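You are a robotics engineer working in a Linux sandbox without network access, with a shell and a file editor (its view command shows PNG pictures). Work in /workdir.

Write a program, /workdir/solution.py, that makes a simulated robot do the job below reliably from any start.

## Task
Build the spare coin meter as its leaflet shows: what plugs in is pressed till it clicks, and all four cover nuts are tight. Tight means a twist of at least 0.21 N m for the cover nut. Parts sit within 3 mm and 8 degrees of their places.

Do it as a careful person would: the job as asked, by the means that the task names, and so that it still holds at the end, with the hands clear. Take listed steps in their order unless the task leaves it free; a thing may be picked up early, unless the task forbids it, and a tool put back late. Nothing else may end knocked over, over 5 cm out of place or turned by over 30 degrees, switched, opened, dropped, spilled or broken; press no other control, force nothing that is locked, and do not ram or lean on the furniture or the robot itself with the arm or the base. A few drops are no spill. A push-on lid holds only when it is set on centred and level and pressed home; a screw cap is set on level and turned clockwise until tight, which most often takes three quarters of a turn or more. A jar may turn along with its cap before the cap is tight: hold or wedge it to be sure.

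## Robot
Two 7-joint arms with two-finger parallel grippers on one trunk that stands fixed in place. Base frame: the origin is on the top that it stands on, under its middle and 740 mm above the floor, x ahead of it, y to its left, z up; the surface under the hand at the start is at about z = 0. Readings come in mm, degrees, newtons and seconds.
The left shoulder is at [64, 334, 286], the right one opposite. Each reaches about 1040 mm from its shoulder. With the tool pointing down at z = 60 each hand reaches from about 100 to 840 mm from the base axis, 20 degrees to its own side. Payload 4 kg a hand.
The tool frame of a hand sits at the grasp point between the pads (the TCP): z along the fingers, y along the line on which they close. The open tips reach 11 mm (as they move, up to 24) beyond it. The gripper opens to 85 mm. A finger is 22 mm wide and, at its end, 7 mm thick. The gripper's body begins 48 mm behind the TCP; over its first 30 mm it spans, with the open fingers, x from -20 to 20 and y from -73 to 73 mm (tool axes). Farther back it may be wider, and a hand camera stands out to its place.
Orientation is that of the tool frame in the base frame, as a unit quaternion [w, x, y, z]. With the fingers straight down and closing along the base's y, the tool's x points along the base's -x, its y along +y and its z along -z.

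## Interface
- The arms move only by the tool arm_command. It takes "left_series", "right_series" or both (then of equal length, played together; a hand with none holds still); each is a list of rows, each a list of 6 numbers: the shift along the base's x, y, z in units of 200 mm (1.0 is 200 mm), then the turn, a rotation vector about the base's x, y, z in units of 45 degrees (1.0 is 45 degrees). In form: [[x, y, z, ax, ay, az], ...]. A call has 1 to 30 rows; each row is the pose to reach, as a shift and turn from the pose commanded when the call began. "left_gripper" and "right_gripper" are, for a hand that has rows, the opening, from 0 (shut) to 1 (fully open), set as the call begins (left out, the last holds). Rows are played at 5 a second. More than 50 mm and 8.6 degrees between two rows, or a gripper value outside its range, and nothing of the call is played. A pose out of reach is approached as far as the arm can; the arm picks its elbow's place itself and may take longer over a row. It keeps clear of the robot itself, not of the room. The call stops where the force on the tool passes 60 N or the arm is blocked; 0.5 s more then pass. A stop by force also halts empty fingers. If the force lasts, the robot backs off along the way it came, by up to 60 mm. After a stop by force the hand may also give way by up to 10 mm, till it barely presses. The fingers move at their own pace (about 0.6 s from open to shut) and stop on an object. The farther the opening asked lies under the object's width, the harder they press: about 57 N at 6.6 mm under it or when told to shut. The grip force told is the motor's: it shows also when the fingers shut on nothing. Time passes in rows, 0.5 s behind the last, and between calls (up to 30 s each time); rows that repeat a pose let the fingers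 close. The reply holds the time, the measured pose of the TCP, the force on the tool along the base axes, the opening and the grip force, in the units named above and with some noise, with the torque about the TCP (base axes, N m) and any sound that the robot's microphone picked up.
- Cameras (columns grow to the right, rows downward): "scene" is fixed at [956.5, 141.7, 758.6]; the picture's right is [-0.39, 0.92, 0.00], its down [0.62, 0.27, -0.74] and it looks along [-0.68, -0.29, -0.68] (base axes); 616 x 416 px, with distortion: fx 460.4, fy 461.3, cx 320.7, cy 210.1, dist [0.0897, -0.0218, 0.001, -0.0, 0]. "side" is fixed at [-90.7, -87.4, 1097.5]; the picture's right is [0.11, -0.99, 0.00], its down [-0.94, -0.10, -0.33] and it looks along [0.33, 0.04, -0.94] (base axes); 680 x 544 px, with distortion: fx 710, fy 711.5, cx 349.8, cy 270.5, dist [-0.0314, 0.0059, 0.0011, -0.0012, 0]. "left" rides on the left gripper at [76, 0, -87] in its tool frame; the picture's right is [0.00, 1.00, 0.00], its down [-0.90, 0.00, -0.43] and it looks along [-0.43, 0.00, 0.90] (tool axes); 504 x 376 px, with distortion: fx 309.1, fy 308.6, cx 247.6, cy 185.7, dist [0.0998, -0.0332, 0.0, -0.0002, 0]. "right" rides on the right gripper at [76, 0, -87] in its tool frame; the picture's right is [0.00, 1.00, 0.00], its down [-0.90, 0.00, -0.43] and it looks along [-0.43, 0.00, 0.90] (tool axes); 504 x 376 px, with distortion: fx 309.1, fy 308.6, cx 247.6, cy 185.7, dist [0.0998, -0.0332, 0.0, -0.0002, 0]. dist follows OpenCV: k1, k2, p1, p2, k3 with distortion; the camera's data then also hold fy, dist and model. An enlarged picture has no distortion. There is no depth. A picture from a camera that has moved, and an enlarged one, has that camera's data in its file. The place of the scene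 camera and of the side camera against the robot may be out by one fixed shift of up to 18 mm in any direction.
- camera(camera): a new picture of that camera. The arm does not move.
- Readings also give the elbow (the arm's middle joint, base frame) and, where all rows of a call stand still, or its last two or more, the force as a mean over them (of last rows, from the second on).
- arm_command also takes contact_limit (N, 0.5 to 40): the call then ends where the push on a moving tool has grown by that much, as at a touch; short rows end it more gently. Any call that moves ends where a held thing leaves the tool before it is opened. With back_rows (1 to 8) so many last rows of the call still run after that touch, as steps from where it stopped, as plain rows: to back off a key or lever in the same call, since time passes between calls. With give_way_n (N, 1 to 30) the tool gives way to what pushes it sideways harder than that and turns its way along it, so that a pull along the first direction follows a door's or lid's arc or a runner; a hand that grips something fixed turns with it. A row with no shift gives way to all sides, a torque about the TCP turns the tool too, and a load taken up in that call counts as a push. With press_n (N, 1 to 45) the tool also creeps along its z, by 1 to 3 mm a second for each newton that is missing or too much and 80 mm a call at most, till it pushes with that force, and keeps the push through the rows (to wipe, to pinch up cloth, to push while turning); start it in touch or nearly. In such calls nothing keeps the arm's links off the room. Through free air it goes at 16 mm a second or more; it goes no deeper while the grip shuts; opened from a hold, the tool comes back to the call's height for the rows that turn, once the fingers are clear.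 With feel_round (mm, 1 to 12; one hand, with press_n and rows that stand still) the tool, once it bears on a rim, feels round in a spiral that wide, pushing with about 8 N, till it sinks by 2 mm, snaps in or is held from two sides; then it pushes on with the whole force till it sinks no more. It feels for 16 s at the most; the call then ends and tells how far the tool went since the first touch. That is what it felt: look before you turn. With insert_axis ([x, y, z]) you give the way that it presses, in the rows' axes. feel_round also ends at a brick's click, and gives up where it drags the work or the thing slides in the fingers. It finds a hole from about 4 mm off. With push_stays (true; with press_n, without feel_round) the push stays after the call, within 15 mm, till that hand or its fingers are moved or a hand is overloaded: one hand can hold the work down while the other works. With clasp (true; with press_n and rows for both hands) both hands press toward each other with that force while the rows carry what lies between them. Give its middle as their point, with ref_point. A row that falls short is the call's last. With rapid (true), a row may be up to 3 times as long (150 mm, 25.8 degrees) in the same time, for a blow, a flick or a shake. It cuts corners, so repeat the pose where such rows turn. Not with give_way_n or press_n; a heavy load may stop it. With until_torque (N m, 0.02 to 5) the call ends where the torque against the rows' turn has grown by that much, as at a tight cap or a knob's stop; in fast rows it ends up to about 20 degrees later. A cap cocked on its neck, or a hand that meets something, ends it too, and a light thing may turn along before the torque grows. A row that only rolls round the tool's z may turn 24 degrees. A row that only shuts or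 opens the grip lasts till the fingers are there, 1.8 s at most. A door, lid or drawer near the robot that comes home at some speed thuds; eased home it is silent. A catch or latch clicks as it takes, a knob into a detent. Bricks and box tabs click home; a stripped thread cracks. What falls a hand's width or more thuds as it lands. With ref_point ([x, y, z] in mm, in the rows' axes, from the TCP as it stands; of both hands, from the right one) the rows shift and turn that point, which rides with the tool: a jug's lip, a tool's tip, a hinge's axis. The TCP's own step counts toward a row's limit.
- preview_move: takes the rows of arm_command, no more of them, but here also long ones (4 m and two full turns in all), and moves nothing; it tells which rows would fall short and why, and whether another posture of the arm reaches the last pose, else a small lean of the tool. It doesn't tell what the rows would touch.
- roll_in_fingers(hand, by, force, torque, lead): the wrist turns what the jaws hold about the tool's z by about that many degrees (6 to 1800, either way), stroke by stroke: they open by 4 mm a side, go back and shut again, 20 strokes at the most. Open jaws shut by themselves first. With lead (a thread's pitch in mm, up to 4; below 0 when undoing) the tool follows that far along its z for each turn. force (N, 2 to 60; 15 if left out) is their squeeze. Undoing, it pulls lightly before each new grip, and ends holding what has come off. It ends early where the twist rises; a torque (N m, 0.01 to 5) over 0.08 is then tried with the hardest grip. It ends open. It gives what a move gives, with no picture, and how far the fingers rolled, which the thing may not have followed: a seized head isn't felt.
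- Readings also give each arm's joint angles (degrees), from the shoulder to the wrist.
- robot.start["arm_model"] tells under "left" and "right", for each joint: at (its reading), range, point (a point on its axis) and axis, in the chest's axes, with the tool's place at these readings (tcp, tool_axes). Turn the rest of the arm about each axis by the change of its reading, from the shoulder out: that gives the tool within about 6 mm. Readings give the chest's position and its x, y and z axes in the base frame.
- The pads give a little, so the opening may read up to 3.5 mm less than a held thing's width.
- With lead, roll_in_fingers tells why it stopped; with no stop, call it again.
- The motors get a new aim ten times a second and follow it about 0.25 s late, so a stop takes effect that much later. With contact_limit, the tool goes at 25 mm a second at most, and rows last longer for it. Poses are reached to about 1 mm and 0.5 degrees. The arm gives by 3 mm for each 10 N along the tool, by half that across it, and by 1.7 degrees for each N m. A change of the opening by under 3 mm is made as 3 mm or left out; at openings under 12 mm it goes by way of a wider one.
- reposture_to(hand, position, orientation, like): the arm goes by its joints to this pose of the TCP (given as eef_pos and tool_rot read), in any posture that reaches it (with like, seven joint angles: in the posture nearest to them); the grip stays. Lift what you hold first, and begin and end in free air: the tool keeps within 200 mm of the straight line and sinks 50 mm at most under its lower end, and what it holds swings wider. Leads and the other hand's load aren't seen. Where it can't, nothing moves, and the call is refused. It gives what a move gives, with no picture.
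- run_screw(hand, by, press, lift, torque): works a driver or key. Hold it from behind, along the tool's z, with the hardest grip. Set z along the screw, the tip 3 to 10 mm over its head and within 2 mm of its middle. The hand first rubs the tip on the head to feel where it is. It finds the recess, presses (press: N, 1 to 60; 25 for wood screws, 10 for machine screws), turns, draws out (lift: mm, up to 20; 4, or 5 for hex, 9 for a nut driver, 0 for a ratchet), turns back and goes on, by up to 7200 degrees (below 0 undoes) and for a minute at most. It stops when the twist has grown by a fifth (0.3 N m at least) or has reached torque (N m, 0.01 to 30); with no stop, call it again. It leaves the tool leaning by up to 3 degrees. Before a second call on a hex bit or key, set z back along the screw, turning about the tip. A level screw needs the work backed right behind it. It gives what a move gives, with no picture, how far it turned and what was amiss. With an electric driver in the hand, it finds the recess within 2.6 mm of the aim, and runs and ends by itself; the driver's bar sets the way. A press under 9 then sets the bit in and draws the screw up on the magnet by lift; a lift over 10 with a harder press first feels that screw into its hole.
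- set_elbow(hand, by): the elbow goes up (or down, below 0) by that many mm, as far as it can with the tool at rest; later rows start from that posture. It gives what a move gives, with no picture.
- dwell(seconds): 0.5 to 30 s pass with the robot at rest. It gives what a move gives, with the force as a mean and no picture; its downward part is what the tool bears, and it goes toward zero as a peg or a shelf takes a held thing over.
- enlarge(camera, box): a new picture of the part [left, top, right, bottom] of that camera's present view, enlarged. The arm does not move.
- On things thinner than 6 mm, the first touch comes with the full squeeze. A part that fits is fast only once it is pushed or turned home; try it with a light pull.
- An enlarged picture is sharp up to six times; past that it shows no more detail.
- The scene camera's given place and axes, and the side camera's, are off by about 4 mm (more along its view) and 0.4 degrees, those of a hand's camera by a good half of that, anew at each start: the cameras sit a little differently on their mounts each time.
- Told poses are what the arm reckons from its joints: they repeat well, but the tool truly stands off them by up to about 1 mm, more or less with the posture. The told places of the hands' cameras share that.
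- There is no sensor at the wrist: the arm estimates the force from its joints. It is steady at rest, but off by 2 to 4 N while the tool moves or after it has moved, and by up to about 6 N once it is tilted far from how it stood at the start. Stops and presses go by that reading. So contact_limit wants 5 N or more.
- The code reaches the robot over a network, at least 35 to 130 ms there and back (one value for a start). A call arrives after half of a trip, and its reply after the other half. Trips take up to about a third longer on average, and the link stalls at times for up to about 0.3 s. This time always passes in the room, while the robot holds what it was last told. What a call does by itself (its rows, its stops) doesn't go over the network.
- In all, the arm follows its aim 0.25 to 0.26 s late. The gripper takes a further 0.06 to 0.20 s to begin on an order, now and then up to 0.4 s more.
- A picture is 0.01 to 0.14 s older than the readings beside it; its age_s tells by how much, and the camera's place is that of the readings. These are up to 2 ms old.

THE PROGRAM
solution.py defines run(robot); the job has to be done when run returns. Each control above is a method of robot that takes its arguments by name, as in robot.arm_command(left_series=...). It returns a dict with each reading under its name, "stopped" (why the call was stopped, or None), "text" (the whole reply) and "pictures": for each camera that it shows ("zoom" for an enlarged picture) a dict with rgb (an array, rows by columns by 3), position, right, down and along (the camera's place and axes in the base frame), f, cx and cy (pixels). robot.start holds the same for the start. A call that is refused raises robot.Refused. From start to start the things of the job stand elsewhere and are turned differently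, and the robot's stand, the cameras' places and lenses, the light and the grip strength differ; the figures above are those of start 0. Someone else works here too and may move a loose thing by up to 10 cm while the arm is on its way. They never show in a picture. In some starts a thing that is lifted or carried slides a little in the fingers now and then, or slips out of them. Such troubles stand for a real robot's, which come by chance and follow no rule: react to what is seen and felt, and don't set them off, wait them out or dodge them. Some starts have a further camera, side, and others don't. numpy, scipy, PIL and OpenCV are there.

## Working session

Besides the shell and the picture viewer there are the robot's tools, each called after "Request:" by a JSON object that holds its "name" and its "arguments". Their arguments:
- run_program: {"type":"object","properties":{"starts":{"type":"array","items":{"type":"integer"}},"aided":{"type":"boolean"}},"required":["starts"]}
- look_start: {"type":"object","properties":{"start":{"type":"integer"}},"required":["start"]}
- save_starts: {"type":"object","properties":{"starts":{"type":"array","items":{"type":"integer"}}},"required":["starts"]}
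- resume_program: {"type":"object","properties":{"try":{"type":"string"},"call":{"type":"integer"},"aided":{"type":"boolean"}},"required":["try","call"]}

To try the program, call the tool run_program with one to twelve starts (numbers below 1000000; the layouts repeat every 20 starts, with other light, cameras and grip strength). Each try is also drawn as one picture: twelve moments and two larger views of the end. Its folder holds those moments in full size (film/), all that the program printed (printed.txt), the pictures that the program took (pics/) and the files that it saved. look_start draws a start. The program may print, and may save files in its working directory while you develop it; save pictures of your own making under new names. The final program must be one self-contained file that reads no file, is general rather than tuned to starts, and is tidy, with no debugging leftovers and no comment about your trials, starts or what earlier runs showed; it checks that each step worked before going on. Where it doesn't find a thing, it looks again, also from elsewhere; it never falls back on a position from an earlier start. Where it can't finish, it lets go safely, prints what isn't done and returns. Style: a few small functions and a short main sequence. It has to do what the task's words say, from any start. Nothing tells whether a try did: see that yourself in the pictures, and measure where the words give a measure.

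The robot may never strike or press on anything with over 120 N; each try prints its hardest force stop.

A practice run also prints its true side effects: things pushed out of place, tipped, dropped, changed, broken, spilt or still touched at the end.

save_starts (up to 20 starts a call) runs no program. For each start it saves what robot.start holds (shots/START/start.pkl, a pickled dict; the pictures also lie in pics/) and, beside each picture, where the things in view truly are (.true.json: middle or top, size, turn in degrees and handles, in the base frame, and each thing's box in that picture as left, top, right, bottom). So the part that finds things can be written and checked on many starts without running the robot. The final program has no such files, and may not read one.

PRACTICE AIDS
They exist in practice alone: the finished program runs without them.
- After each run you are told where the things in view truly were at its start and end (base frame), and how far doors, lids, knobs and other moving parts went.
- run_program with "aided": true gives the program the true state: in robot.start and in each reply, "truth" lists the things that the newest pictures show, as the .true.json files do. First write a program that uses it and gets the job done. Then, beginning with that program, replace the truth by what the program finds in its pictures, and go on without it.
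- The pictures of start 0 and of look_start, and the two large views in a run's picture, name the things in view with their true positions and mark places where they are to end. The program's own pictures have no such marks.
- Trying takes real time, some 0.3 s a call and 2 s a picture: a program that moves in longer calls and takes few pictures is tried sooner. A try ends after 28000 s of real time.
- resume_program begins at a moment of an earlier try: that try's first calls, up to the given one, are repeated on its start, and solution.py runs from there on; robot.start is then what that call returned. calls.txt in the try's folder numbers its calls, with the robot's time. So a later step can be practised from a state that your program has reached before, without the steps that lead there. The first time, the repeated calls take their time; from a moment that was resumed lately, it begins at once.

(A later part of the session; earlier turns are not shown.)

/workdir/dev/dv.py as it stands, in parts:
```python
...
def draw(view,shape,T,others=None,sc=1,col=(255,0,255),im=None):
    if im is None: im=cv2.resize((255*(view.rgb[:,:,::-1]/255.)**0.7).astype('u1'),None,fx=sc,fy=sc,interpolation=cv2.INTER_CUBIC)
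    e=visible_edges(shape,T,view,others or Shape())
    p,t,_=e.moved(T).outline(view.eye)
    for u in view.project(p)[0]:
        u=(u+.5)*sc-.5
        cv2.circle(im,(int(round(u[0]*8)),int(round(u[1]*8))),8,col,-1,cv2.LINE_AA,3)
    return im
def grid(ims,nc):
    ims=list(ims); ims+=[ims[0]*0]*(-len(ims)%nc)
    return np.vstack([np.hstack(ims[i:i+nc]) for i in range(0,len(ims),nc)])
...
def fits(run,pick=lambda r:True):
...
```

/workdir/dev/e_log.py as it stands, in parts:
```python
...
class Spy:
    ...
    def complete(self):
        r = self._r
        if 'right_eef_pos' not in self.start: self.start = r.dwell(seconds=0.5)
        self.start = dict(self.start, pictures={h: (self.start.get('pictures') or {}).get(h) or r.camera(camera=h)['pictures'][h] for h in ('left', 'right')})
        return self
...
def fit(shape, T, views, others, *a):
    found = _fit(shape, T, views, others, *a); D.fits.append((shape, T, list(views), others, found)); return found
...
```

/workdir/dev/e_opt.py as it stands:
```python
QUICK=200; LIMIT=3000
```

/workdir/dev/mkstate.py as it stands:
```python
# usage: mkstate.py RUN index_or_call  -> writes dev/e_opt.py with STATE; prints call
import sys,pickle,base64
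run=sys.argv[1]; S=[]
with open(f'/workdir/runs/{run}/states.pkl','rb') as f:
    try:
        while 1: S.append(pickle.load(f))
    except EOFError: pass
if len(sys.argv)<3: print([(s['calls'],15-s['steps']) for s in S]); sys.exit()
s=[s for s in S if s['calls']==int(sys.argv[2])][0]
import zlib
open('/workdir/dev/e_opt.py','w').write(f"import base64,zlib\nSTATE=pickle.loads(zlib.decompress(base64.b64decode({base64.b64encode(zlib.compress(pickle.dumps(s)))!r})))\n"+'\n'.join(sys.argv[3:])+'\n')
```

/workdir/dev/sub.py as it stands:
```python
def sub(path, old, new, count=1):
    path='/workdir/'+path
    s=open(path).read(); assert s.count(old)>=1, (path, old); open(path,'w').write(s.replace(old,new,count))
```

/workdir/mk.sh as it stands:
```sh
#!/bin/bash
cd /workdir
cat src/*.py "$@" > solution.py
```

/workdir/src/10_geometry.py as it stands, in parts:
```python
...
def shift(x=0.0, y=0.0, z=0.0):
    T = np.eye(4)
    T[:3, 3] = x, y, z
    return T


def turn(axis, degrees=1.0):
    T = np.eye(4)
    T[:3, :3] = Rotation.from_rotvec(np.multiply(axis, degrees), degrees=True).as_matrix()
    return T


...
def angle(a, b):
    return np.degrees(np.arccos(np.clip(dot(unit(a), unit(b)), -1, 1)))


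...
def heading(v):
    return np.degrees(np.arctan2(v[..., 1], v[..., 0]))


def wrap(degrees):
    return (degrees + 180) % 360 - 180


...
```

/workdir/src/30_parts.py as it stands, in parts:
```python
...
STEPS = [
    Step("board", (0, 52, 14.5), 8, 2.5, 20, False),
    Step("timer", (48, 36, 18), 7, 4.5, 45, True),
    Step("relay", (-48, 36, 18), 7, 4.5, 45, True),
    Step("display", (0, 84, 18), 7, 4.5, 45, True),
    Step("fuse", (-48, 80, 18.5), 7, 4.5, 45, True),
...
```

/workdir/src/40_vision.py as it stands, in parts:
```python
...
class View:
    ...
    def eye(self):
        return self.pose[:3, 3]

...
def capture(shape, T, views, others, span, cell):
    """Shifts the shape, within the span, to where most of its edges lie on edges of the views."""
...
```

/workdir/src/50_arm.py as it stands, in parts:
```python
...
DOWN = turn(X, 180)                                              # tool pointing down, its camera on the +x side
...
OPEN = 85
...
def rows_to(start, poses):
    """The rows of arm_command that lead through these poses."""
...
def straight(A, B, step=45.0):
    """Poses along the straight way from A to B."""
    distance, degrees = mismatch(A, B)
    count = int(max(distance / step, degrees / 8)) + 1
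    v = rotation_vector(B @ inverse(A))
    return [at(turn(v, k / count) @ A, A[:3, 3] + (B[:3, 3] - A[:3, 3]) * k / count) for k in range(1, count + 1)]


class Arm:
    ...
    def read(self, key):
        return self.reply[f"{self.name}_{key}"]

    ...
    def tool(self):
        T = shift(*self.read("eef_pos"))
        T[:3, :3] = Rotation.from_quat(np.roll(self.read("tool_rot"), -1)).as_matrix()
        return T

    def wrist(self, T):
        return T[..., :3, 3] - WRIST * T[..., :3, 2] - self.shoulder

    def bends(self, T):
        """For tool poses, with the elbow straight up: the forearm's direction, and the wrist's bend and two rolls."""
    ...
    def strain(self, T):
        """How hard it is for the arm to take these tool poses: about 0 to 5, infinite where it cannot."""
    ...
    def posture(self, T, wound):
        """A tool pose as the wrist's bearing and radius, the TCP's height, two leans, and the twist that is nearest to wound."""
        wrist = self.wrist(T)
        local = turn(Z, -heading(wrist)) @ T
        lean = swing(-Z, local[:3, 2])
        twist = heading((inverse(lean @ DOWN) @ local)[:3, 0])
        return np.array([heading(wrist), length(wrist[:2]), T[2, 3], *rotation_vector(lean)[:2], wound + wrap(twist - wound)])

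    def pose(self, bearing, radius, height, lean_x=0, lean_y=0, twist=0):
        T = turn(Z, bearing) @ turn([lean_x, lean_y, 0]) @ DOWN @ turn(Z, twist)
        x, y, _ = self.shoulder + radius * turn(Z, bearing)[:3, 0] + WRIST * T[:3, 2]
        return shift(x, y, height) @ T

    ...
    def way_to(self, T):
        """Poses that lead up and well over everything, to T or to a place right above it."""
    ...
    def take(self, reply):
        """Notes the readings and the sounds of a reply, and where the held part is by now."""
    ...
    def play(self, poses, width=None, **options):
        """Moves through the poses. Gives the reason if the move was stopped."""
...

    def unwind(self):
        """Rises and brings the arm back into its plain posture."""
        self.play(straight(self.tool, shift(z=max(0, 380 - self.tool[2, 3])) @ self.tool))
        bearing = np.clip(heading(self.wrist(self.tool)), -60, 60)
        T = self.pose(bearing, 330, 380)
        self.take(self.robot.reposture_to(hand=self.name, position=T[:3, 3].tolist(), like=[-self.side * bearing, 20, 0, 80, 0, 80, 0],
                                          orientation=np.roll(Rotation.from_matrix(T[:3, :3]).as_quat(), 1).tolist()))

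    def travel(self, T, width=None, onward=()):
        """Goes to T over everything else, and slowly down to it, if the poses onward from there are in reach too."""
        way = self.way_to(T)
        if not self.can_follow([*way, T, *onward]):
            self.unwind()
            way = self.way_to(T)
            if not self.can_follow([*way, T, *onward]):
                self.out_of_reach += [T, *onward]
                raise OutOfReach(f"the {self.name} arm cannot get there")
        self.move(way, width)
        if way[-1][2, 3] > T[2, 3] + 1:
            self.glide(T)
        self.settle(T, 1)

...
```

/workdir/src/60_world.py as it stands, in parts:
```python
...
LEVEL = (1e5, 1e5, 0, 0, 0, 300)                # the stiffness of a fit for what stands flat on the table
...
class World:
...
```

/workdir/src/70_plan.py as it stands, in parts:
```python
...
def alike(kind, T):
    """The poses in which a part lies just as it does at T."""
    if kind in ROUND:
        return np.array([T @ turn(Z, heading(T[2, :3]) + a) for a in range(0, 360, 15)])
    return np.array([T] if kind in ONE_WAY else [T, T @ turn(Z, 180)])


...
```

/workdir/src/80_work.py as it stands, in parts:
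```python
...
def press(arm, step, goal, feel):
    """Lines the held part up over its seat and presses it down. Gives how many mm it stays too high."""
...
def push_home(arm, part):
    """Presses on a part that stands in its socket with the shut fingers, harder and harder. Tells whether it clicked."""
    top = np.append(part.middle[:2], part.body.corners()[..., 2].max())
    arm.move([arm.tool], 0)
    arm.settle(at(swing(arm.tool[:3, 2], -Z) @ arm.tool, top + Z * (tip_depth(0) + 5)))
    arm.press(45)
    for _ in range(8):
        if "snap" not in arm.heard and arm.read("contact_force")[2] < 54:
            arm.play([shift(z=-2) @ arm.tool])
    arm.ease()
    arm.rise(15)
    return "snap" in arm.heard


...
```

```bash
cd /workdir && sed -n '319,432p' /tmp/p.txt | cut -c1-200
```

```text
[  2037 c1393 r2452] examine mouthpiece left [1.3 0.2 0.3] [ 0.1 -0.6 -0.1] err [ 0.4 -0.3 -0.6] tilt 0/0 yaw 90.0/-90.0 #135 share 0.70 n 657 v3
[  2037 c1393 r2454] PICK mouthpiece left [ 190.5 -300.2   38.4] direct True lean 0 cost 4.3 width 22 opening 37 strain 1.5
[  2048 c1396 r2462]     repo l  [225.2  44.1 380.4] F [-0.4, -2.3, 1.1] w 85.1 0.0 []
mouthpiece: the left arm cannot get there
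[  2048 c1397 r2462] ===== mouthpiece 13
[  2069 c1412 r2483] examine mouthpiece right [ 0.1 -0.7 -0.6] [-0.2 -0.  -0.3] err [ 0.4 -0.9 -1.2] tilt 0/0 yaw 89.7/-90.0 #136 share 0.47 n 654 v3
[  2099 c1429 r2510] examine mouthpiece left [0.  0.6 0.1] [ 0.3 -0.3  0.4] err [ 0.4 -0.4 -1.1] tilt 0/0 yaw 90.1/-90.0 #137 share 0.78 n 652 v3
[  2099 c1429 r2511] PICK mouthpiece left [ 190.4 -300.3   34.9] direct True lean 0 cost 5.1 width 48 opening 63 strain 1.8
[  2111 c1434 r2522] confirm mouthpiece [-0.2  0.2  0. ] [-0.  0.  0.] #138 share 0.77 n 201 v1
[  2116 c1436 r2526]     arm_ l  [ 190.4 -300.4   34.9] F [-0.3, -2.6, 2.3] w 48.0 50.3 []
[  2121 c1441 r2534] sight [-0.7  0.7 -0. ] [-0.  0. -0.] #139 share 0.54 n 100 v1
[  2125 c1446 r2542] sight [ 0.5 -0.9  0. ] [0. 0. 0.] #140 share 0.35 n 199 v2
[  2125 c1447 r2544] hold [ 0.1 -0.   0.2] [ 0.  0. -0.] [(0.63), (0.63)] err [-0.  -0.1 -0.9] tilt 1/1 yaw -179.3/-179.0 #141 share 0.63 n 201 v1
[  2128 c1451 r2552]     settled [0.4 0.  0.7] [ 0.2 -0.1  0.2] [27.8, 35.8, -23.3, 105.8, 21.9, 41.8, 25.8]
[  2131 c1452 r2564]     arm_ l {'press_n': 45} [380.7  29.2  76.8] F [-1.7, -0.7, 46.3] w 48.0 50.8 []
[  2133 c1453 r2571]     arm_ l {'press_n': 5} [380.   30.3  76.8] F [1.1, -4.5, 5.2] w 48.0 50.9 []
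[  2133 c1454 r2572] hold [ 0.   0.  -1.4] [ 0.  0. -0.] [(0.44), (0.52)] err [ 0.7  0.1 -1. ] tilt 3/4 yaw -179.3/-179.0 #142 share 0.52 n 201 v1
[  2133 c1454 r2572] PRESS mouthpiece feel 0 proud -0.9 [ 0.4  1.2 -0.9] [-0.5 -1.3  0.2] 
[  2137 c1456 r2579] LET GO opening 63 lean 3 ('mouthpiece', array([380.8,  30.2,  58.5]))
[  2138 c1457 r2580]     arm_ l  [377.3  32.6 114.3] F [-0.1, -2.2, 0.0] w 0.0 40.8 []
[  2141 c1461 r2584]     settled [-0.2  0.3  0.2] [ 0.3  0.  -0. ] [26.5, 35.5, -24.5, 104.2, 20.3, 44.9, 27.8]
[  2143 c1462 r2588]     arm_ l {'press_n': 45} [379.7  30.7  92.7] F [-1.1, -0.9, 6.6] w 0.0 0.0 []
[  2144 c1463 r2590]     arm_ l  [379.5  30.7  92.8] F [-0.5, -1.1, 6.6] w 0.0 0.1 []
[  2145 c1464 r2593]     arm_ l  [379.8  30.7  92.7] F [-1.0, -0.1, 10.8] w 0.0 0.0 []
[  2145 c1465 r2595]     arm_ l  [380.5  30.9  92.6] F [-1.0, 0.3, 14.7] w 0.0 0.1 []
[  2146 c1466 r2597]     arm_ l  [380.7  30.9  92.6] F [-2.0, 1.4, 19.1] w 0.0 0.3 []
[  2147 c1467 r2600]     arm_ l  [380.8  30.9  92.6] F [-2.8, 2.3, 23.4] w 0.3 1.1 []
[  2148 c1468 r2602]     arm_ l  [380.7  30.8  92.5] F [-2.4, 3.4, 27.4] w 0.3 0.9 []
[  2148 c1469 r2605]     arm_ l  [380.8  30.8  92.5] F [-3.3, 4.4, 31.5] w 0.3 1.8 []
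[  2149 c1470 r2608]     arm_ l  [380.9  30.8  92.4] F [-4.1, 5.4, 35.7] w 0.8 2.9 []
[  2151 c1471 r2612]     arm_ l {'press_n': 5} [379.4  31.   92.8] F [1.3, -4.0, 4.7] w 0.0 0.4 []
[  2152 c1472 r2613]     arm_ l  [378.4  33.7 105.7] F [-1.5, -2.9, 0.3] w 0.0 0.0 []
[  2152 c1472 r2613] PUSH_HOME mouthpiece False
[  2152 c1472 r2613] ===== mouthpiece 13
[  2154 c1474 r2615]     arm_ l  [315.7 -32.  177. ] F [0.4, -2.1, 0.2] w 85.1 0.0 []
[  2155 c1475 r2616]     arm_ l  [317.  -31.9 175.8] F [0.1, -2.1, 0.7] w 85.1 0.2 []
[  2157 c1478 r2618]     arm_ l  [423.8 122.  176.5] F [-0.8, -2.0, -0.9] w 85.1 0.0 []
[  2157 c1479 r2618]     arm_ l  [424.7 120.7 176.1] F [-0.7, -1.7, 0.2] w 85.1 0.0 []
[  2161 c1482 r2622]     arm_ l  [336.3 137.3 167.2] F [-0.2, -2.1, 0.6] w 85.1 0.0 []
[  2161 c1483 r2622]     arm_ l  [335.  137.4 165.8] F [-0.5, -2.0, -0.1] w 85.1 0.0 []
[  2161 c1484 r2626] examine mouthpiece left [-0.1 -0.1  0.5] [-12.4   1.1 179.5] err [ 0.2 -0.1 -1. ] tilt 5/6 yaw 0.6/-179.0 #143 share 0.73 n 586 v3
[  2161 c1484 r2628] PICK mouthpiece left [377.7  29.9  85.9] direct True lean 5 cost 4.3 width 22 opening 37 strain 0.5
[  2171 c1486 r2635]     arm_ l  [373.7  30.1 130.9] F [-1.9, -2.1, 1.8] w 36.8 0.0 []
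[  2172 c1487 r2636]     arm_ l  [373.9  30.  130.8] F [-1.7, -2.0, 2.0] w 36.8 0.1 []
[  2172 c1488 r2637] confirm mouthpiece [0.3 0.2 0. ] [ 0.  0. -0.] #144 share 0.80 n 211 v1
[  2174 c1489 r2639]     arm_ l  [377.9  30.7  85.6] F [-0.8, -3.8, 1.7] w 36.8 0.1 []
[  2176 c1490 r2641]     arm_ l  [377.9  29.9  85.7] F [-1.2, -4.2, 2.4] w 22.1 51.2 []
[  2177 c1491 r2644]     arm_ l  [377.4  30.1 155.7] F [-0.5, -3.5, 0.4] w 22.1 50.5 []
[  2178 c1493 r2646]     arm_ l  [319.1  28.3 176.5] F [-0.6, -2.0, 1.2] w 22.1 50.7 []
[  2179 c1494 r2648]     arm_ l  [320.5  28.4 176.3] F [-0.3, -2.0, 1.1] w 22.1 50.8 []
[  2179 c1495 r2648] sight [-0.6  1.2 -0.1] [-0.  0. -0.] #145 share 0.58 n 110 v1
[  2180 c1497 r2651]     arm_ l  [379.7  30.6 125.3] F [-1.7, -1.8, 1.2] w 22.1 50.7 []
[  2182 c1498 r2655]     arm_ l  [378.3  30.5 104.9] F [-0.1, -2.4, 1.0] w 22.1 51.4 []
[  2183 c1499 r2657]     arm_ l  [379.8  29.8 105.3] F [-0.3, -2.5, -0.9] w 22.1 50.7 []
[  2183 c1500 r2658] sight [ 0.7  0.1 -0.1] [-0.  0. -0.] #146 share 0.46 n 165 v2
[  2183 c1501 r2659] hold [ 0.  -0.   0.1] [ 0.  0. -0.] [(0.73), (0.73)] err [ 0.6 -0.3 -0.6] tilt 1/1 yaw -179.4/-179.0 #147 share 0.73 n 206 v1
[  2184 c1502 r2662]     arm_ l  [379.9  30.3  96.1] F [-1.0, -1.6, 0.7] w 22.1 50.5 []
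[  2185 c1503 r2664]     arm_ l  [379.   30.3  96. ] F [-1.6, -1.9, 1.0] w 22.1 51.1 []
[  2186 c1504 r2666]     arm_ l  [380.2  30.4  97.2] F [-2.8, -2.5, 0.8] w 22.1 50.7 []
[  2186 c1505 r2668]     arm_ l  [380.   29.7  97.1] F [-2.1, -2.2, 0.4] w 22.1 50.6 []
[  2186 c1505 r2668]     settled [ 0.2 -0.5  0.5] [ 0.  -0.4  0.1] [44.9, 32.1, 1.7, 106.5, 0.1, 40.2, -44.1]
[  2190 c1506 r2677]     arm_ l {'press_n': 45} [380.5  29.6  82.4] F [-4.0, 0.0, 42.5] w 22.1 50.5 []
[  2191 c1507 r2682]     arm_ l {'press_n': 5} [380.3  30.2  82.5] F [0.7, -4.1, 6.5] w 22.1 51.2 []
[  2191 c1508 r2682] hold [-0.   0.  -5.7] [-0. -0.  0.] [(0.46), (0.52)] err [0.9 0.1 1.3] tilt 1/6 yaw -179.5/-179.0 #148 share 0.52 n 205 v1
[  2191 c1508 r2682] PRESS mouthpiece feel 0 proud 0.6 [0.4 0.  0.6] [ 0. -0.  0.] 
[  2193 c1509 r2686]     arm_ l  [380.2  30.2  82.5] F [-0.9, -2.9, 2.1] w 36.8 0.0 []
[  2195 c1510 r2687]     arm_ l  [377.6  32.1 119.5] F [-0.2, -1.6, 0.9] w 36.8 0.0 []
[  2195 c1510 r2687] LET GO opening 37 lean 1 ('mouthpiece', array([381.1,  30.1,  55.6]))
[  2196 c1511 r2688]     arm_ l  [377.6  32.2 119.4] F [-0.3, -1.5, 0.9] w 0.0 41.0 []
[  2197 c1512 r2689]     arm_ l  [380.2  29.8  94.4] F [-0.7, -3.1, 2.8] w 0.0 40.7 []
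[  2198 c1513 r2690]     arm_ l  [381.4  30.2  94. ] F [-0.9, -3.6, 1.5] w 0.0 40.4 []
[  2198 c1514 r2691]     arm_ l  [381.3  30.2  93.9] F [-0.9, -3.6, 1.5] w 0.0 41.1 []
[  2199 c1515 r2691]     arm_ l  [381.8  30.1  95.2] F [-1.6, -3.2, 1.4] w 0.0 40.6 []
[  2199 c1515 r2692]     settled [ 0.7 -0.   0.9] [ 0.3  0.  -0. ] [43.8, 33.2, 1.1, 104.7, -0.4, 42.4, -43.0]
[  2202 c1516 r2699]     arm_ l {'press_n': 45} [380.8  30.1  92.5] F [-3.7, -1.4, 45.9] w 0.0 40.5 []
[  2203 c1517 r2701]     arm_ l  [380.8  30.1  92.4] F [-4.9, -0.3, 50.2] w 0.0 41.0 []
[  2203 c1518 r2703]     arm_ l  [380.7  30.1  92.3] F [-6.6, 1.5, 54.3] w 0.0 40.7 []
[  2205 c1519 r2708]     arm_ l {'press_n': 5} [377.   33.7  92.6] F [-0.8, -3.7, 6.7] w 0.0 41.3 []
[  2206 c1520 r2710]     arm_ l  [375.8  35.1 103.7] F [0.1, -2.1, 1.7] w 0.0 40.6 []
[  2206 c1520 r2710] PUSH_HOME mouthpiece False
[  2206 c1520 r2710] ===== mouthpiece 13
[  2208 c1522 r2711]     arm_ l  [324.4 -34.8 173.6] F [-0.4, -2.6, 1.0] w 85.1 0.0 []
[  2209 c1523 r2712]     arm_ l  [324.4 -34.7 173.6] F [-0.4, -2.5, 1.1] w 85.1 0.1 []
[  2211 c1526 r2714]     arm_ l  [419.5 128.5 173.1] F [-2.3, -3.0, 1.0] w 85.1 0.1 []
[  2211 c1527 r2714]     arm_ l  [419.3 128.8 174.4] F [-2.1, -3.7, 1.2] w 85.1 0.1 []
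[  2215 c1530 r2717]     arm_ l  [331.5 132.9 165.4] F [-1.0, -2.9, 1.1] w 85.1 0.1 []
[  2215 c1531 r2717]     arm_ l  [331.6 132.8 165.5] F [-0.4, -2.7, 1.1] w 85.1 0.0 []
[  2215 c1532 r2721] examine mouthpiece left [-0.5 -0.1  3.4] [   9.7   -2.6 -178.1] err [ 0.  -0.8 -1.1] tilt 5/5 yaw 2.1/-178.0 #149 share 0.68 n 590 v3
[  2215 c1532 r2723] PICK mouthpiece left [377.7  30.8  85.8] direct True lean 5 cost 4.4 width 22 opening 37 strain 0.5
[  2225 c1534 r2729]     arm_ l  [374.5  32.1 130.8] F [-0.9, -2.0, 0.9] w 37.6 0.1 []
[  2226 c1535 r2730]     arm_ l  [373.3  32.3 130.8] F [-0.7, -2.0, 0.6] w 37.6 0.1 []
[  2226 c1536 r2730] confirm mouthpiece [0.2 0.1 0. ] [-0.  0. -0.] #150 share 0.82 n 211 v1
[  2228 c1537 r2732]     arm_ l  [377.5  30.8  85.8] F [-1.0, -2.1, 2.0] w 37.6 0.1 []
[  2229 c1538 r2734]     arm_ l  [377.3  31.   85.6] F [-0.9, -1.1, 1.9] w 22.1 50.5 []
[  2231 c1539 r2737]     arm_ l  [377.7  30.5 156.5] F [-1.7, -1.4, 1.2] w 22.1 50.7 []
[  2232 c1541 r2738]     arm_ l  [319.5  29.5 175.3] F [0.2, -2.0, 1.4] w 22.1 50.7 []
[  2233 c1542 r2739]     arm_ l  [319.6  29.8 176.1] F [0.3, -2.2, 1.0] w 22.1 51.2 []
[  2233 c1543 r2739] sight [-0.9 -1.4  0. ] [-0. -0. -0.] #151 share 0.43 n 111 v1
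[  2234 c1545 r2741]     arm_ l  [378.6  29.5 125.3] F [-1.0, -2.4, 0.8] w 22.1 50.5 []
[  2236 c1546 r2745]     arm_ l  [378.2  28.7 105.1] F [-0.4, -2.7, 1.1] w 22.1 51.2 []
[  2237 c1547 r2747]     arm_ l  [378.3  28.7 104.3] F [0.0, -3.0, 1.4] w 22.1 50.7 []
[  2237 c1548 r2748] sight [ 0.1  1.3 -0.1] [-0.  0. -0.] #152 share 0.55 n 166 v2
[  2237 c1549 r2749] hold [-0.  0. -0.] [ 0. -0. -0.] [(0.73), (0.73)] err [ 0.4 -0.5 -0.5] tilt 1/1 yaw -179.5/-179.0 #153 share 0.73 n 207 v1
[  2238 c1550 r2751]     arm_ l  [379.4  29.9  96.9] F [-1.3, -2.9, 0.8] w 22.1 51.0 []
[  2239 c1551 r2753]     arm_ l  [378.   29.7  95.8] F [-1.0, -4.0, 1.2] w 22.1 50.3 []
[  2239 c1552 r2754]     arm_ l  [379.1  30.9  96.9] F [-1.1, -3.6, 1.1] w 22.1 50.6 []
[  2240 c1553 r2756]     arm_ l  [378.2  29.7  96.4] F [-0.2, -2.9, 1.3] w 22.1 51.0 []
[  2240 c1553 r2756]     settled [-0.4 -0.4  0. ] [0.  0.1 0. ] [45.7, 32.2, 3.1, 106.4, -1.6, 40.5, -42.4]
[  2243 c1554 r2764]     arm_ l {'press_n': 45} [379.9  29.   79.1] F [-2.6, -0.2, 44.3] w 22.1 50.7 ['heard: snap']
[  2245 c1555 r2769]     arm_ l {'press_n': 5} [379.4  29.9  79.4] F [2.0, -5.5, 4.9] w 22.1 50.5 []
[  2245 c1555 r2769] PRESS mouthpiece feel 0 proud -8.0 [ 1.4  0.6 -8. ] [ 1.3 -1.   0.5] heard: snap
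[  2246 c1556 r2772]     arm_ l  [379.4  29.9  79.4] F [-1.7, -3.6, 2.4] w 36.8 0.0 []
[  2248 c1557 r2773]     arm_ l  [375.5  30.6 117.7] F [-0.2, -2.6, -0.1] w 36.8 0.1 []
[  2248 c1557 r2773] LET GO opening 37 lean 3 ('mouthpiece', array([381.1,  30.4,  52.6]))
```

```bash
cd /workdir && python3 dev/mkstate.py 025_start0 && python3 dev/mkstate.py 025_start0 493 && cat >> dev/e_opt.py <<'EOF'
def run(robot):
    robot = Spy(robot).complete(); w = World(robot); arm = w.arms[0]; arm.reply = robot.dwell(seconds=0.5)
    print(arm.read('joint angles'), arm.tool, arm.read('elbow'))
    for seat in shift(*STEPS[2].seat) @ alike('relay', np.eye(4)):
        for G in (turn(Z, 90), turn(Z, 0)):
            T = shift(z=21) @ w.meter.pose @ seat @ G @ DOWN
            H = shift(z=90) @ T @ shift(x=-60)
            way = arm.way_to(H); poses = [*way, H, T]
            print('yaw', heading(T[:3, 0]), 'strain', arm.strain(T), arm.strain(H), 'posture', arm.posture(H, wrap(sum(arm.bends(H)[2:]))), len(way))
            print(robot.preview_move(right_series=rows_to(arm.tool, poses[::-1 - len(poses) // 30][::-1]))['text'][:700])
    arm.play(straight(arm.tool, shift(z=max(0, 380 - arm.tool[2, 3])) @ arm.tool)); print(arm.read('joint angles'), arm.read('elbow'))
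    bearing = np.clip(heading(arm.wrist(arm.tool)), -60, 60)
    for r, z, like in ((330, 380, [bearing, 20, 0, 80, 0, 80, 0]), (330, 450, [bearing, 20, 0, 80, 0, 80, 0]), (450, 380, [bearing, 20, 0, 80, 0, 80, 0]), (330, 380, None)):
        T = arm.pose(bearing, r, z)
        try:
            arm.take(robot.reposture_to(hand='right', position=T[:3, 3].tolist(), orientation=np.roll(Rotation.from_matrix(T[:3, :3]).as_quat(), 1).tolist(), **(dict(like=like) if like else {})))
            print(r, z, like, arm.read('joint angles')); break
        except robot.Refused as e: print(r, z, like, e)
EOF
./mk.sh dev/e_log.py dev/e_opt.py; cat > dev/q6.py <<'EOF'
exec(open('/workdir/dev/dv.py').read())
for run in ('025_start0','025_start12'):
  for r in fits(run,lambda r:r['tag']=='examine case'):
    T=r['before']; T=turn(Z,heading(T[:3,0])); T[:3,3]=*r['before'][:2,3],-1.2
    a=(r['shape'],); v=r['views']; o=r['others']
    f1=fit(r['shape'],capture(r['shape'],T,v,o,(12,12,0),1.5),v,o,(3,2,1.2,.8),(1e5,1e5,0,0,0,0))
    f2=fit(r['shape'],capture(r['shape'],T,v,o,(12,12,0),1.5),v,o,(3,2,1.2,.8),LEVEL)
    print(run,r['k'],'old',r['pose'][:3,3],'%.1f %.2f'%(angle(r['pose'][:3,2],Z),r['share']),'| level',f1.pose[:3,3],'%.2f'%f1.share,'| LEVEL',f2.pose[:3,3],'%.2f'%f2.share,flush=True)
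EOF
(python3 dev/q6.py > /tmp/q6.txt 2>&1 &)
```

```text
[(0, 0), (299, 1), (316, 1), (355, 2), (373, 2), (391, 2), (403, 2), (493, 2), (524, 2), (556, 2), (801, 3), (844, 3), (901, 4), (933, 4), (987, 4), (1044, 5), (1076, 5), (1114, 6), (1142, 7), (1182, 8), (1240, 9), (1293, 10), (1331, 11), (1362, 11), (1401, 12), (1418, 12), (1457, 13), (1488, 13), (1545, 14), (1573, 14)]
```

Request:
{"name": "resume_program", "arguments": {"try": "025_start0", "call": 513}}

```text
start 0: the program ran to its end; ended at 763 s after 12 calls; force stops 0; side effects: meter relay is still touched; picture: runs/026_start0/film.png
truly, at the start (base frame, mm): spare meter case middle [308.0, 1.0, 34.0], turned -89.0 degrees; circuit board middle [411.0, -228.0, 43.0], turned -90.0 degrees; coin chute middle [362.0, -335.0, 28.0], turned 13.0 degrees; token box middle [312.0, -208.0, 29.0], turned -90.0 degrees; meter cover middle [353.0, 260.0, 32.0], turned -90.0 degrees; relay middle [239.0, -198.0, 21.0], turned -23.0 degrees; timer module middle [486.0, -339.0, 14.0], turned -104.0 degrees; display module middle [218.0, -399.0, 20.0], turned -170.0 degrees; meter fuse middle [253.0, -129.0, 9.0], turned 72.0 degrees; coin sensor middle [376.0, -372.0, 17.0], turned 1.0 degrees; cover nut middle [-4.0, 250.0, 7.0], turned -128.0 degrees; cover nut middle [72.0, 230.0, 7.0], turned 3.0 degrees; cover nut middle [183.0, 216.0, 16.0], turned -137.0 degrees; cover nut middle [208.0, 154.0, 16.0], turned -136.0 degrees; start button cap middle [112.0, -196.0, 8.0], turned -55.0 degrees; coin mouthpiece middle [155.0, -347.0, 16.0], turned -36.0 degrees
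truly, at the end (base frame, mm): spare meter case middle [308.0, 1.0, 34.0], turned -89.0 degrees; circuit board middle [360.0, 2.0, 40.0], turned -89.0 degrees; coin chute middle [362.0, -335.0, 28.0], turned 13.0 degrees; token box middle [312.0, -208.0, 29.0], turned -90.0 degrees; meter cover middle [353.0, 260.0, 32.0], turned -90.0 degrees; relay middle [376.0, -422.0, 359.0], turned 164.0 degrees; timer module middle [345.0, -47.0, 33.0], turned -88.0 degrees; display module middle [218.0, -399.0, 20.0], turned -170.0 degrees; meter fuse middle [253.0, -129.0, 9.0], turned 72.0 degrees; coin sensor middle [376.0, -372.0, 17.0], turned 1.0 degrees; cover nut middle [-4.0, 250.0, 7.0], turned -128.0 degrees; cover nut middle [72.0, 230.0, 7.0], turned 3.0 degrees; cover nut middle [183.0, 216.0, 16.0], turned -137.0 degrees; cover nut middle [208.0, 154.0, 16.0], turned -136.0 degrees; start button cap middle [112.0, -196.0, 8.0], turned -55.0 degrees; coin mouthpiece middle [155.0, -347.0, 16.0], turned -37.0 degrees
[121.2, -40.9, 120.2, 115.6, 45.7, 51.0, 4.4] [[   0.9    0.5    0.   433.8]
 [   0.5   -0.9    0.  -434.5]
 [   0.    -0.    -1.   105.4]
 [   0.     0.     0.     1. ]] [213.1, -553.9, 606.9]
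yaw 1.261318613377517 strain 0.584894333333282 0.5906467132469124 posture [ 59.5 438.7 128.4  -0.   -0.1  58.2] 16
right hand would fall short: row 12, 13, 14, 15, 16, 17, 18 (row 12: joint 1 at its end (1 is at the shoulder); short by 8.0 mm and 0.0 degrees; another posture of the arm reaches the last pose)
yaw -88.73850460975872 strain 1.9445212771770295 2.3228852019079733 posture [ 57.3 521.7 128.6  -0.   -0.1 146.1] 18
right hand would fall short: row 13, 14, 15, 16, 17, 18, 19, 20 (row 13: joint 1 at its end (1 is at the shoulder); short by 12.0 mm and 2.0 degrees; another posture of the arm reaches the last pose)
yaw -178.73868138662252 strain 1.327787563030895 1.6398862821770153 posture [  48.   512.2  128.6    0.    -0.1 -133.3] 23
right hand would fall short: row 19, 20, 21, 22, 23, 24, 25 (row 19: joint 1 at its end (1 is at the shoulder); short by 12.0 mm and 3.0 degrees; another posture of the arm reaches the last pose)
yaw 91.26149539024128 strain 0.5288276320472697 0.5021189942247019 posture [ 48.3 427.4 128.4   0.   -0.1 -42.9] 14
right hand would fall short: row 13, 14, 15, 16 (row 13: joint 1 at its end (1 is at the shoulder); short by 42.0 mm and 5.0 degrees; another posture of the arm reaches the last pose)
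[107.7, -23.7, 98.9, 83.4, 22.9, 92.3, 23.9] [121.9, -482.2, 673.8]
[   760 c500 r598]    REFUSED reposture_to it found no way there; nothing moved
330 380 [np.float64(-16.16358454997575), 20, 0, 80, 0, 80, 0] it found no way there; nothing moved
[   760 c501 r599]    REFUSED reposture_to it found no way there; nothing moved
330 450 [np.float64(-16.16358454997575), 20, 0, 80, 0, 80, 0] it found no way there; nothing moved
[   760 c502 r599]    REFUSED reposture_to it found no way there; nothing moved
450 380 [np.float64(-16.16358454997575), 20, 0, 80, 0, 80, 0] it found no way there; nothing moved
[   763 c503 r602]     repo r  [ 376.4 -422.5  379.3] F [1.2, -1.7, 2.2] w 29.9 56.4 []
330 380 None [82.5, -4.7, 95.7, 92.7, 4.5, 86.8, -3.1]
```

```bash
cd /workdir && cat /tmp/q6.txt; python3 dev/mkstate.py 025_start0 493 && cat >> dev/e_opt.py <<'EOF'
def run(robot):
    robot = Spy(robot).complete(); w = World(robot); arm = w.arms[0]; arm.reply = robot.dwell(seconds=0.5)
    arm.play(straight(arm.tool, shift(z=max(0, 380 - arm.tool[2, 3])) @ arm.tool)); print(arm.read('joint angles'), arm.read('elbow'))
    bearing = float(np.clip(heading(arm.wrist(arm.tool)), -60, 60))
    def go(T, like):
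        try:
            arm.take(robot.reposture_to(hand='right', position=T[:3, 3].tolist(), orientation=np.roll(Rotation.from_matrix(T[:3, :3]).as_quat(), 1).tolist(), **(dict(like=[float(x) for x in like]) if like is not None else {})))
            print('  ok', like, arm.read('joint angles')); return True
        except robot.Refused as e: print('  no', like, e)
    plain = np.array([bearing, 5, 0, 85, 0, 90, 0])
    T = arm.pose(bearing, 330, 380)
    go(T, plain) or go(arm.pose(bearing, 290, 380), plain) or go(arm.pose(bearing, 330, 300), plain)
    for k in range(4):
        j = np.array(arm.read('joint angles'))
        go(T, j + np.clip(plain - j, -45, 45))
    go(T, [bearing, 20, 0, 80, 0, 80, 0])
EOF
./mk.sh dev/e_log.py dev/e_opt.py
```

```text
025_start0 21 old [308.53   1.73  -1.4 ] 0.1 0.57 | level [308.5    1.68  -1.45] 0.57 | LEVEL [308.5    1.7   -1.29] 0.57
025_start0 58 old [308.28   1.2   -0.77] 0.1 0.49 | level [308.26   1.13  -0.82] 0.49 | LEVEL [308.25   1.11  -1.04] 0.49
025_start0 64 old [308.22   0.56  -0.85] 0.3 0.50 | level [308.23   0.43  -0.72] 0.49 | LEVEL [308.23   0.58  -1.1 ] 0.49
025_start0 72 old [308.48   1.51  -1.63] 0.2 0.53 | level [308.41   1.53  -1.67] 0.52 | LEVEL [308.43   1.55  -1.37] 0.52
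025_start0 76 old [308.55   1.14  -1.25] 0.3 0.52 | level [308.5    1.07  -1.18] 0.51 | LEVEL [308.5    1.07  -1.2 ] 0.51
025_start0 84 old [308.53   1.52  -1.83] 0.2 0.52 | level [308.49   1.59  -1.87] 0.51 | LEVEL [308.52   1.64  -1.43] 0.51
025_start0 105 old [308.29   0.88  -0.88] 0.2 0.48 | level [308.24   0.83  -0.87] 0.47 | LEVEL [308.2    0.9   -1.08] 0.47
025_start0 113 old [307.59   2.02  -0.68] 0.1 0.59 | level [307.65   1.98  -0.73] 0.59 | LEVEL [307.68   1.95  -1.09] 0.58
025_start0 125 old [307.57   2.43   0.3 ] 1.6 0.43 | level [307.67   0.04  -0.3 ] 0.39 | LEVEL [307.61   1.11  -1.18] 0.40
025_start0 151 old [308.16   1.65   3.18] 0.3 0.42 | level [307.45   2.27  -1.41] 0.35 | LEVEL [307.44   2.29  -1.25] 0.35
025_start12 24 old [332.42  -1.05  -1.52] 0.4 0.64 | level [332.43  -0.97  -1.52] 0.61 | LEVEL [332.42  -0.95  -1.32] 0.61
025_start12 40 old [331.77  -0.86  -0.04] 0.2 0.62 | level [331.8   -0.82  -0.04] 0.61 | LEVEL [331.83  -0.81  -0.6 ] 0.59
025_start12 52 old [331.68  -1.26  -1.73] 0.5 0.52 | level [331.57  -1.08  -2.01] 0.50 | LEVEL [331.72  -1.13  -1.41] 0.50
025_start12 62 old [331.97  -0.61  -0.13] 0.2 0.61 | level [331.99  -0.57  -0.16] 0.60 | LEVEL [332.01  -0.54  -0.69] 0.58
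025_start12 65 old [332.4   -0.79  -1.31] 0.1 0.51 | level [332.41  -0.75  -1.28] 0.51 | LEVEL [332.41  -0.75  -1.24] 0.51
025_start12 69 old [331.94  -0.69  -0.2 ] 0.1 0.57 | level [331.95  -0.64  -0.18] 0.56 | LEVEL [331.98  -0.64  -0.69] 0.54
025_start12 76 old [332.6   -0.58  -1.18] 0.2 0.50 | level [332.57  -0.47  -1.13] 0.49 | LEVEL [332.57  -0.47  -1.17] 0.49
025_start12 99 old [332.13  -0.4   -0.7 ] 0.2 0.58 | level [332.17  -0.33  -0.77] 0.56 | LEVEL [332.17  -0.33  -0.97] 0.56
025_start12 114 old [332.68   1.64   0.8 ] 1.0 0.56 | level [331.67   0.92  -0.8 ] 0.56 | LEVEL [331.64   0.92  -1.09] 0.55
025_start12 120 old [332.91   0.31   2.41] 1.3 0.51 | level [331.26   0.7    0.12] 0.48 | LEVEL [331.41   0.58  -0.89] 0.42
```

Request:
{"name": "resume_program", "arguments": {"try": "025_start0", "call": 513}}

```text
start 0: the program ran to its end; ended at 761 s after 12 calls; force stops 0; side effects: meter relay is still touched; picture: runs/027_start0/film.png
truly, at the start (base frame, mm): spare meter case middle [308.0, 1.0, 34.0], turned -89.0 degrees; circuit board middle [411.0, -228.0, 43.0], turned -90.0 degrees; coin chute middle [362.0, -335.0, 28.0], turned 13.0 degrees; token box middle [312.0, -208.0, 29.0], turned -90.0 degrees; meter cover middle [353.0, 260.0, 32.0], turned -90.0 degrees; relay middle [239.0, -198.0, 21.0], turned -23.0 degrees; timer module middle [486.0, -339.0, 14.0], turned -104.0 degrees; display module middle [218.0, -399.0, 20.0], turned -170.0 degrees; meter fuse middle [253.0, -129.0, 9.0], turned 72.0 degrees; coin sensor middle [376.0, -372.0, 17.0], turned 1.0 degrees; cover nut middle [-4.0, 250.0, 7.0], turned -128.0 degrees; cover nut middle [72.0, 230.0, 7.0], turned 3.0 degrees; cover nut middle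 [183.0, 216.0, 16.0], turned -137.0 degrees; cover nut middle [208.0, 154.0, 16.0], turned -136.0 degrees; start button cap middle [112.0, -196.0, 8.0], turned -55.0 degrees; coin mouthpiece middle [155.0, -347.0, 16.0], turned -36.0 degrees
truly, at the end (base frame, mm): spare meter case middle [308.0, 1.0, 34.0], turned -89.0 degrees; circuit board middle [360.0, 2.0, 40.0], turned -89.0 degrees; coin chute middle [362.0, -335.0, 28.0], turned 13.0 degrees; token box middle [312.0, -208.0, 29.0], turned -90.0 degrees; meter cover middle [353.0, 260.0, 32.0], turned -90.0 degrees; relay middle [433.0, -435.0, 360.0], turned -149.0 degrees; timer module middle [345.0, -47.0, 33.0], turned -88.0 degrees; display module middle [218.0, -399.0, 20.0], turned -170.0 degrees; meter fuse middle [253.0, -129.0, 9.0], turned 72.0 degrees; coin sensor middle [376.0, -372.0, 17.0], turned 1.0 degrees; cover nut middle [-4.0, 250.0, 7.0], turned -128.0 degrees; cover nut middle [72.0, 230.0, 7.0], turned 3.0 degrees; cover nut middle [183.0, 216.0, 16.0], turned -137.0 degrees; cover nut middle [208.0, 154.0, 16.0], turned -136.0 degrees; start button cap middle [112.0, -196.0, 8.0], turned -55.0 degrees; coin mouthpiece middle [155.0, -347.0, 16.0], turned -37.0 degrees
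[107.6, -23.9, 98.5, 83.4, 23.1, 92.5, 23.6] [122.0, -483.0, 673.1]
[   760 c496 r5]    REFUSED reposture_to it found no way there; nothing moved
  no [-16.2   5.    0.   85.    0.   90.    0. ] it found no way there; nothing moved
[   760 c497 r6]    REFUSED reposture_to it found no way there; nothing moved
  no [-16.2   5.    0.   85.    0.   90.    0. ] it found no way there; nothing moved
[   760 c498 r6]    REFUSED reposture_to it found no way there; nothing moved
  no [-16.2   5.    0.   85.    0.   90.    0. ] it found no way there; nothing moved
[   760 c499 r6]    REFUSED reposture_to it found no way there; nothing moved
  no [62.6  5.  53.5 85.   0.  90.   0. ] it found no way there; nothing moved
[   760 c500 r6]    REFUSED reposture_to it found no way there; nothing moved
  no [62.6  5.  53.5 85.   0.  90.   0. ] it found no way there; nothing moved
[   760 c501 r7]    REFUSED reposture_to it found no way there; nothing moved
  no [62.6  5.  53.5 85.   0.  90.   0. ] it found no way there; nothing moved
[   760 c502 r7]    REFUSED reposture_to it found no way there; nothing moved
  no [62.6  5.  53.5 85.   0.  90.   0. ] it found no way there; nothing moved
[   760 c503 r7]    REFUSED reposture_to it found no way there; nothing moved
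  no [-16.17591408254907, 20, 0, 80, 0, 80, 0] it found no way there; nothing moved
```

```bash
cd /workdir && python3 dev/mkstate.py 025_start0 493 && cat >> dev/e_opt.py <<'EOF'
def run(robot):
    robot = Spy(robot).complete(); w = World(robot); arm = w.arms[0]; arm.reply = robot.dwell(seconds=0.5)
    T0 = arm.tool
    arm.play(straight(arm.tool, shift(z=max(0, 380 - arm.tool[2, 3])) @ arm.tool)); print(arm.read('joint angles'), arm.read('elbow'))
    bearing = float(np.clip(heading(arm.wrist(arm.tool)), -60, 60))
    def go(T, like):
        try:
            arm.take(robot._r.reposture_to(hand='right', position=T[:3, 3].tolist(), orientation=np.roll(Rotation.from_matrix(T[:3, :3]).as_quat(), 1).tolist(), **(dict(like=[float(x) for x in like]) if like is not None else {})))
            print('  ok', like, arm.read('joint angles'), arm.reply['time_s']); return True
        except robot.Refused as e: print('  no', like, e)
    plain = np.array([bearing, 5, 0, 85, 0, 90, 0])
    T = arm.pose(bearing, 330, 380)
    go(T, arm.read('joint angles'))
    go(T, plain)
    for k in range(4):
        j = np.array(arm.read('joint angles'))
        go(T, j + np.clip(plain - j, -25, 25))
    print('drop'); arm.play([arm.tool] * 3, OPEN)
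    go(T, plain)
    r = robot.set_elbow(hand='right', by=200); print(r['right_joint angles'], r['text'][-200:])
    go(T, plain)
EOF
./mk.sh dev/e_log.py dev/e_opt.py
```

```text
(no output)
```

Request:
{"name": "resume_program", "arguments": {"try": "025_start0", "call": 513}}

```text
start 0: the program ran to its end; ended at 775 s after 14 calls; force stops 0; side effects: none; picture: runs/028_start0/film.png
truly, at the start (base frame, mm): spare meter case middle [308.0, 1.0, 34.0], turned -89.0 degrees; circuit board middle [411.0, -228.0, 43.0], turned -90.0 degrees; coin chute middle [362.0, -335.0, 28.0], turned 13.0 degrees; token box middle [312.0, -208.0, 29.0], turned -90.0 degrees; meter cover middle [353.0, 260.0, 32.0], turned -90.0 degrees; relay middle [239.0, -198.0, 21.0], turned -23.0 degrees; timer module middle [486.0, -339.0, 14.0], turned -104.0 degrees; display module middle [218.0, -399.0, 20.0], turned -170.0 degrees; meter fuse middle [253.0, -129.0, 9.0], turned 72.0 degrees; coin sensor middle [376.0, -372.0, 17.0], turned 1.0 degrees; cover nut middle [-4.0, 250.0, 7.0], turned -128.0 degrees; cover nut middle [72.0, 230.0, 7.0], turned 3.0 degrees; cover nut middle [183.0, 216.0, 16.0], turned -137.0 degrees; cover nut middle [208.0, 154.0, 16.0], turned -136.0 degrees; start button cap middle [112.0, -196.0, 8.0], turned -55.0 degrees; coin mouthpiece middle [155.0, -347.0, 16.0], turned -36.0 degrees
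truly, at the end (base frame, mm): spare meter case middle [308.0, 1.0, 34.0], turned -89.0 degrees; circuit board middle [360.0, 2.0, 40.0], turned -89.0 degrees; coin chute middle [362.0, -335.0, 28.0], turned 13.0 degrees; token box middle [312.0, -208.0, 29.0], turned -90.0 degrees; meter cover middle [353.0, 260.0, 32.0], turned -90.0 degrees; relay middle [377.0, -116.0, 15.0], turned -79.0 degrees; timer module middle [345.0, -47.0, 33.0], turned -88.0 degrees; display module middle [218.0, -399.0, 20.0], turned -170.0 degrees; meter fuse middle [253.0, -129.0, 9.0], turned 72.0 degrees; coin sensor middle [376.0, -372.0, 17.0], turned 1.0 degrees; cover nut middle [-4.0, 250.0, 7.0], turned -128.0 degrees; cover nut middle [72.0, 230.0, 7.0], turned 3.0 degrees; cover nut middle [183.0, 216.0, 16.0], turned -137.0 degrees; cover nut middle [208.0, 154.0, 16.0], turned -136.0 degrees; start button cap middle [112.0, -196.0, 8.0], turned -55.0 degrees; coin mouthpiece middle [155.0, -347.0, 16.0], turned -37.0 degrees
[107.9, -23.5, 99.1, 83.5, 22.9, 92.2, 24.0] [122.0, -481.0, 674.0]
  ok [107.9, -23.5, 99.1, 83.5, 22.9, 92.2, 24.0] [82.6, -4.0, 96.3, 92.8, 3.8, 86.7, -2.5] 762.0
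  no [-16.   5.   0.  85.   0.  90.   0.] it found no way there; nothing moved
  ok [57.6  5.  71.3 85.   0.  90.   0. ] [55.7, 1.7, 75.5, 92.6, -1.8, 86.8, 4.0] 764.3
  ok [30.7  5.  50.5 85.   0.  90.   0. ] [35.9, 1.3, 54.3, 92.3, -1.2, 86.8, 2.6] 766.2
  ok [10.9  5.  29.3 85.   0.  90.   0. ] [8.4, 1.6, 25.8, 91.7, -0.8, 86.8, 1.4] 768.4
  ok [-16.    5.    0.8  85.    0.   90.    0. ] [-10.4, 2.0, 6.2, 91.1, -0.3, 86.8, 0.6] 770.2
drop
[   772 c496 r18]     arm_ r  [ 377.6 -420.6  379.7] F [0.3, -2.1, 0.6] w 85.3 0.0 ['heard: thud']
  ok [-16.   5.   0.  85.   0.  90.   0.] [-10.3, 2.0, 6.2, 91.2, -0.3, 86.8, 0.6] 772.9
[-10.3, 2.0, 6.2, 91.2, -0.3, 86.8, 0.6] 
right_elbow: [74.0, -338.1, 706.1]
right hand out of reach, approached as far as the arm can: row 1
chest position: [-0.1, -0.0, 285.7]
chest axes: [[1.0, 0.0, 0.0], [0.0, 1.0, 0.0], [0.0, 0.0, 1.0]]
  ok [-16.   5.   0.  85.   0.  90.   0.] [-10.3, 2.0, 6.2, 91.2, -0.3, 86.8, 0.6] 774.6
```

```bash
cd /workdir && cat > /tmp/ed.py <<'EOF'
exec(open('/workdir/dev/sub.py').read())
s=open('src/50_arm.py').read()
a=s.index('    def unwind(self):'); b=s.index('    def travel(')
s=s[:a]+'''    def unwind(self):
        """Rises and brings the arm back into its plain posture, at once or else in stages."""
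        self.play(straight(self.tool, shift(z=max(0, 380 - self.tool[2, 3])) @ self.tool))
        bearing = np.clip(heading(self.wrist(self.tool)), -60, 60)
        T, plain = self.pose(bearing, 330, 380), np.array([-self.side * bearing, 5, 0, 90, 0, 85, 0])
        goal = dict(hand=self.name, position=T[:3, 3].tolist(), orientation=np.roll(Rotation.from_matrix(T[:3, :3]).as_quat(), 1).tolist())
        for most in (360, 0, 25, 25, 12, 25, 25, 360, 25, 12, 25, 360):
            joints = self.read("joint angles")
            if np.abs(plain - joints).max() > 20:
                with contextlib.suppress(self.robot.Refused):
                    self.take(self.robot.reposture_to(like=(joints + np.clip(plain - joints, -most, most)).tolist(), **goal))

'''+s[b:]
open('src/50_arm.py','w').write(s)
sub('src/80_work.py','''    arm.press(45)
''','''    arm.press(10, 8)
    arm.press(45)
''')
EOF
python3 /tmp/ed.py; cat dev/sf.py; cat > dev/q7.py <<'EOF'
exec(open('/workdir/dev/dv.py').read())
r,=fits('025_start0',lambda r:r['k']==151)
T=turn(Z,heading(r['before'][:3,0])); T[:3,3]=307.44,2.29,-1.25
cv2.imwrite('dev/m.png',grid([draw(v,r['shape'],P,r['others'],sc=1.5) for v in r['views'][:2] for P in (T,r['pose'])],2))
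EOF
python3 dev/q7.py
```

```text
# sf.py RUN k k k ... : overlays (magenta = result, green = before)
exec(open('/workdir/dev/dv.py').read())
ks=[int(k) for k in sys.argv[2:]]; ims=[]
for r in fits(sys.argv[1],lambda r:r['k'] in ks):
    for v in r['views'][-3:]:
        im=draw(v,r['shape'],r['pose'],r['others'])
        if 'before' in r: draw(v,r['shape'],r['before'],r['others'],col=(0,255,0),im=im)
        ims.append(label(cv2.resize(im,(504,376)),f"{r['k']} {r['tag']} {r['share']:.2f}"))
cv2.imwrite('/workdir/dev/m.png',grid(ims,min(3,len(ims))))
```

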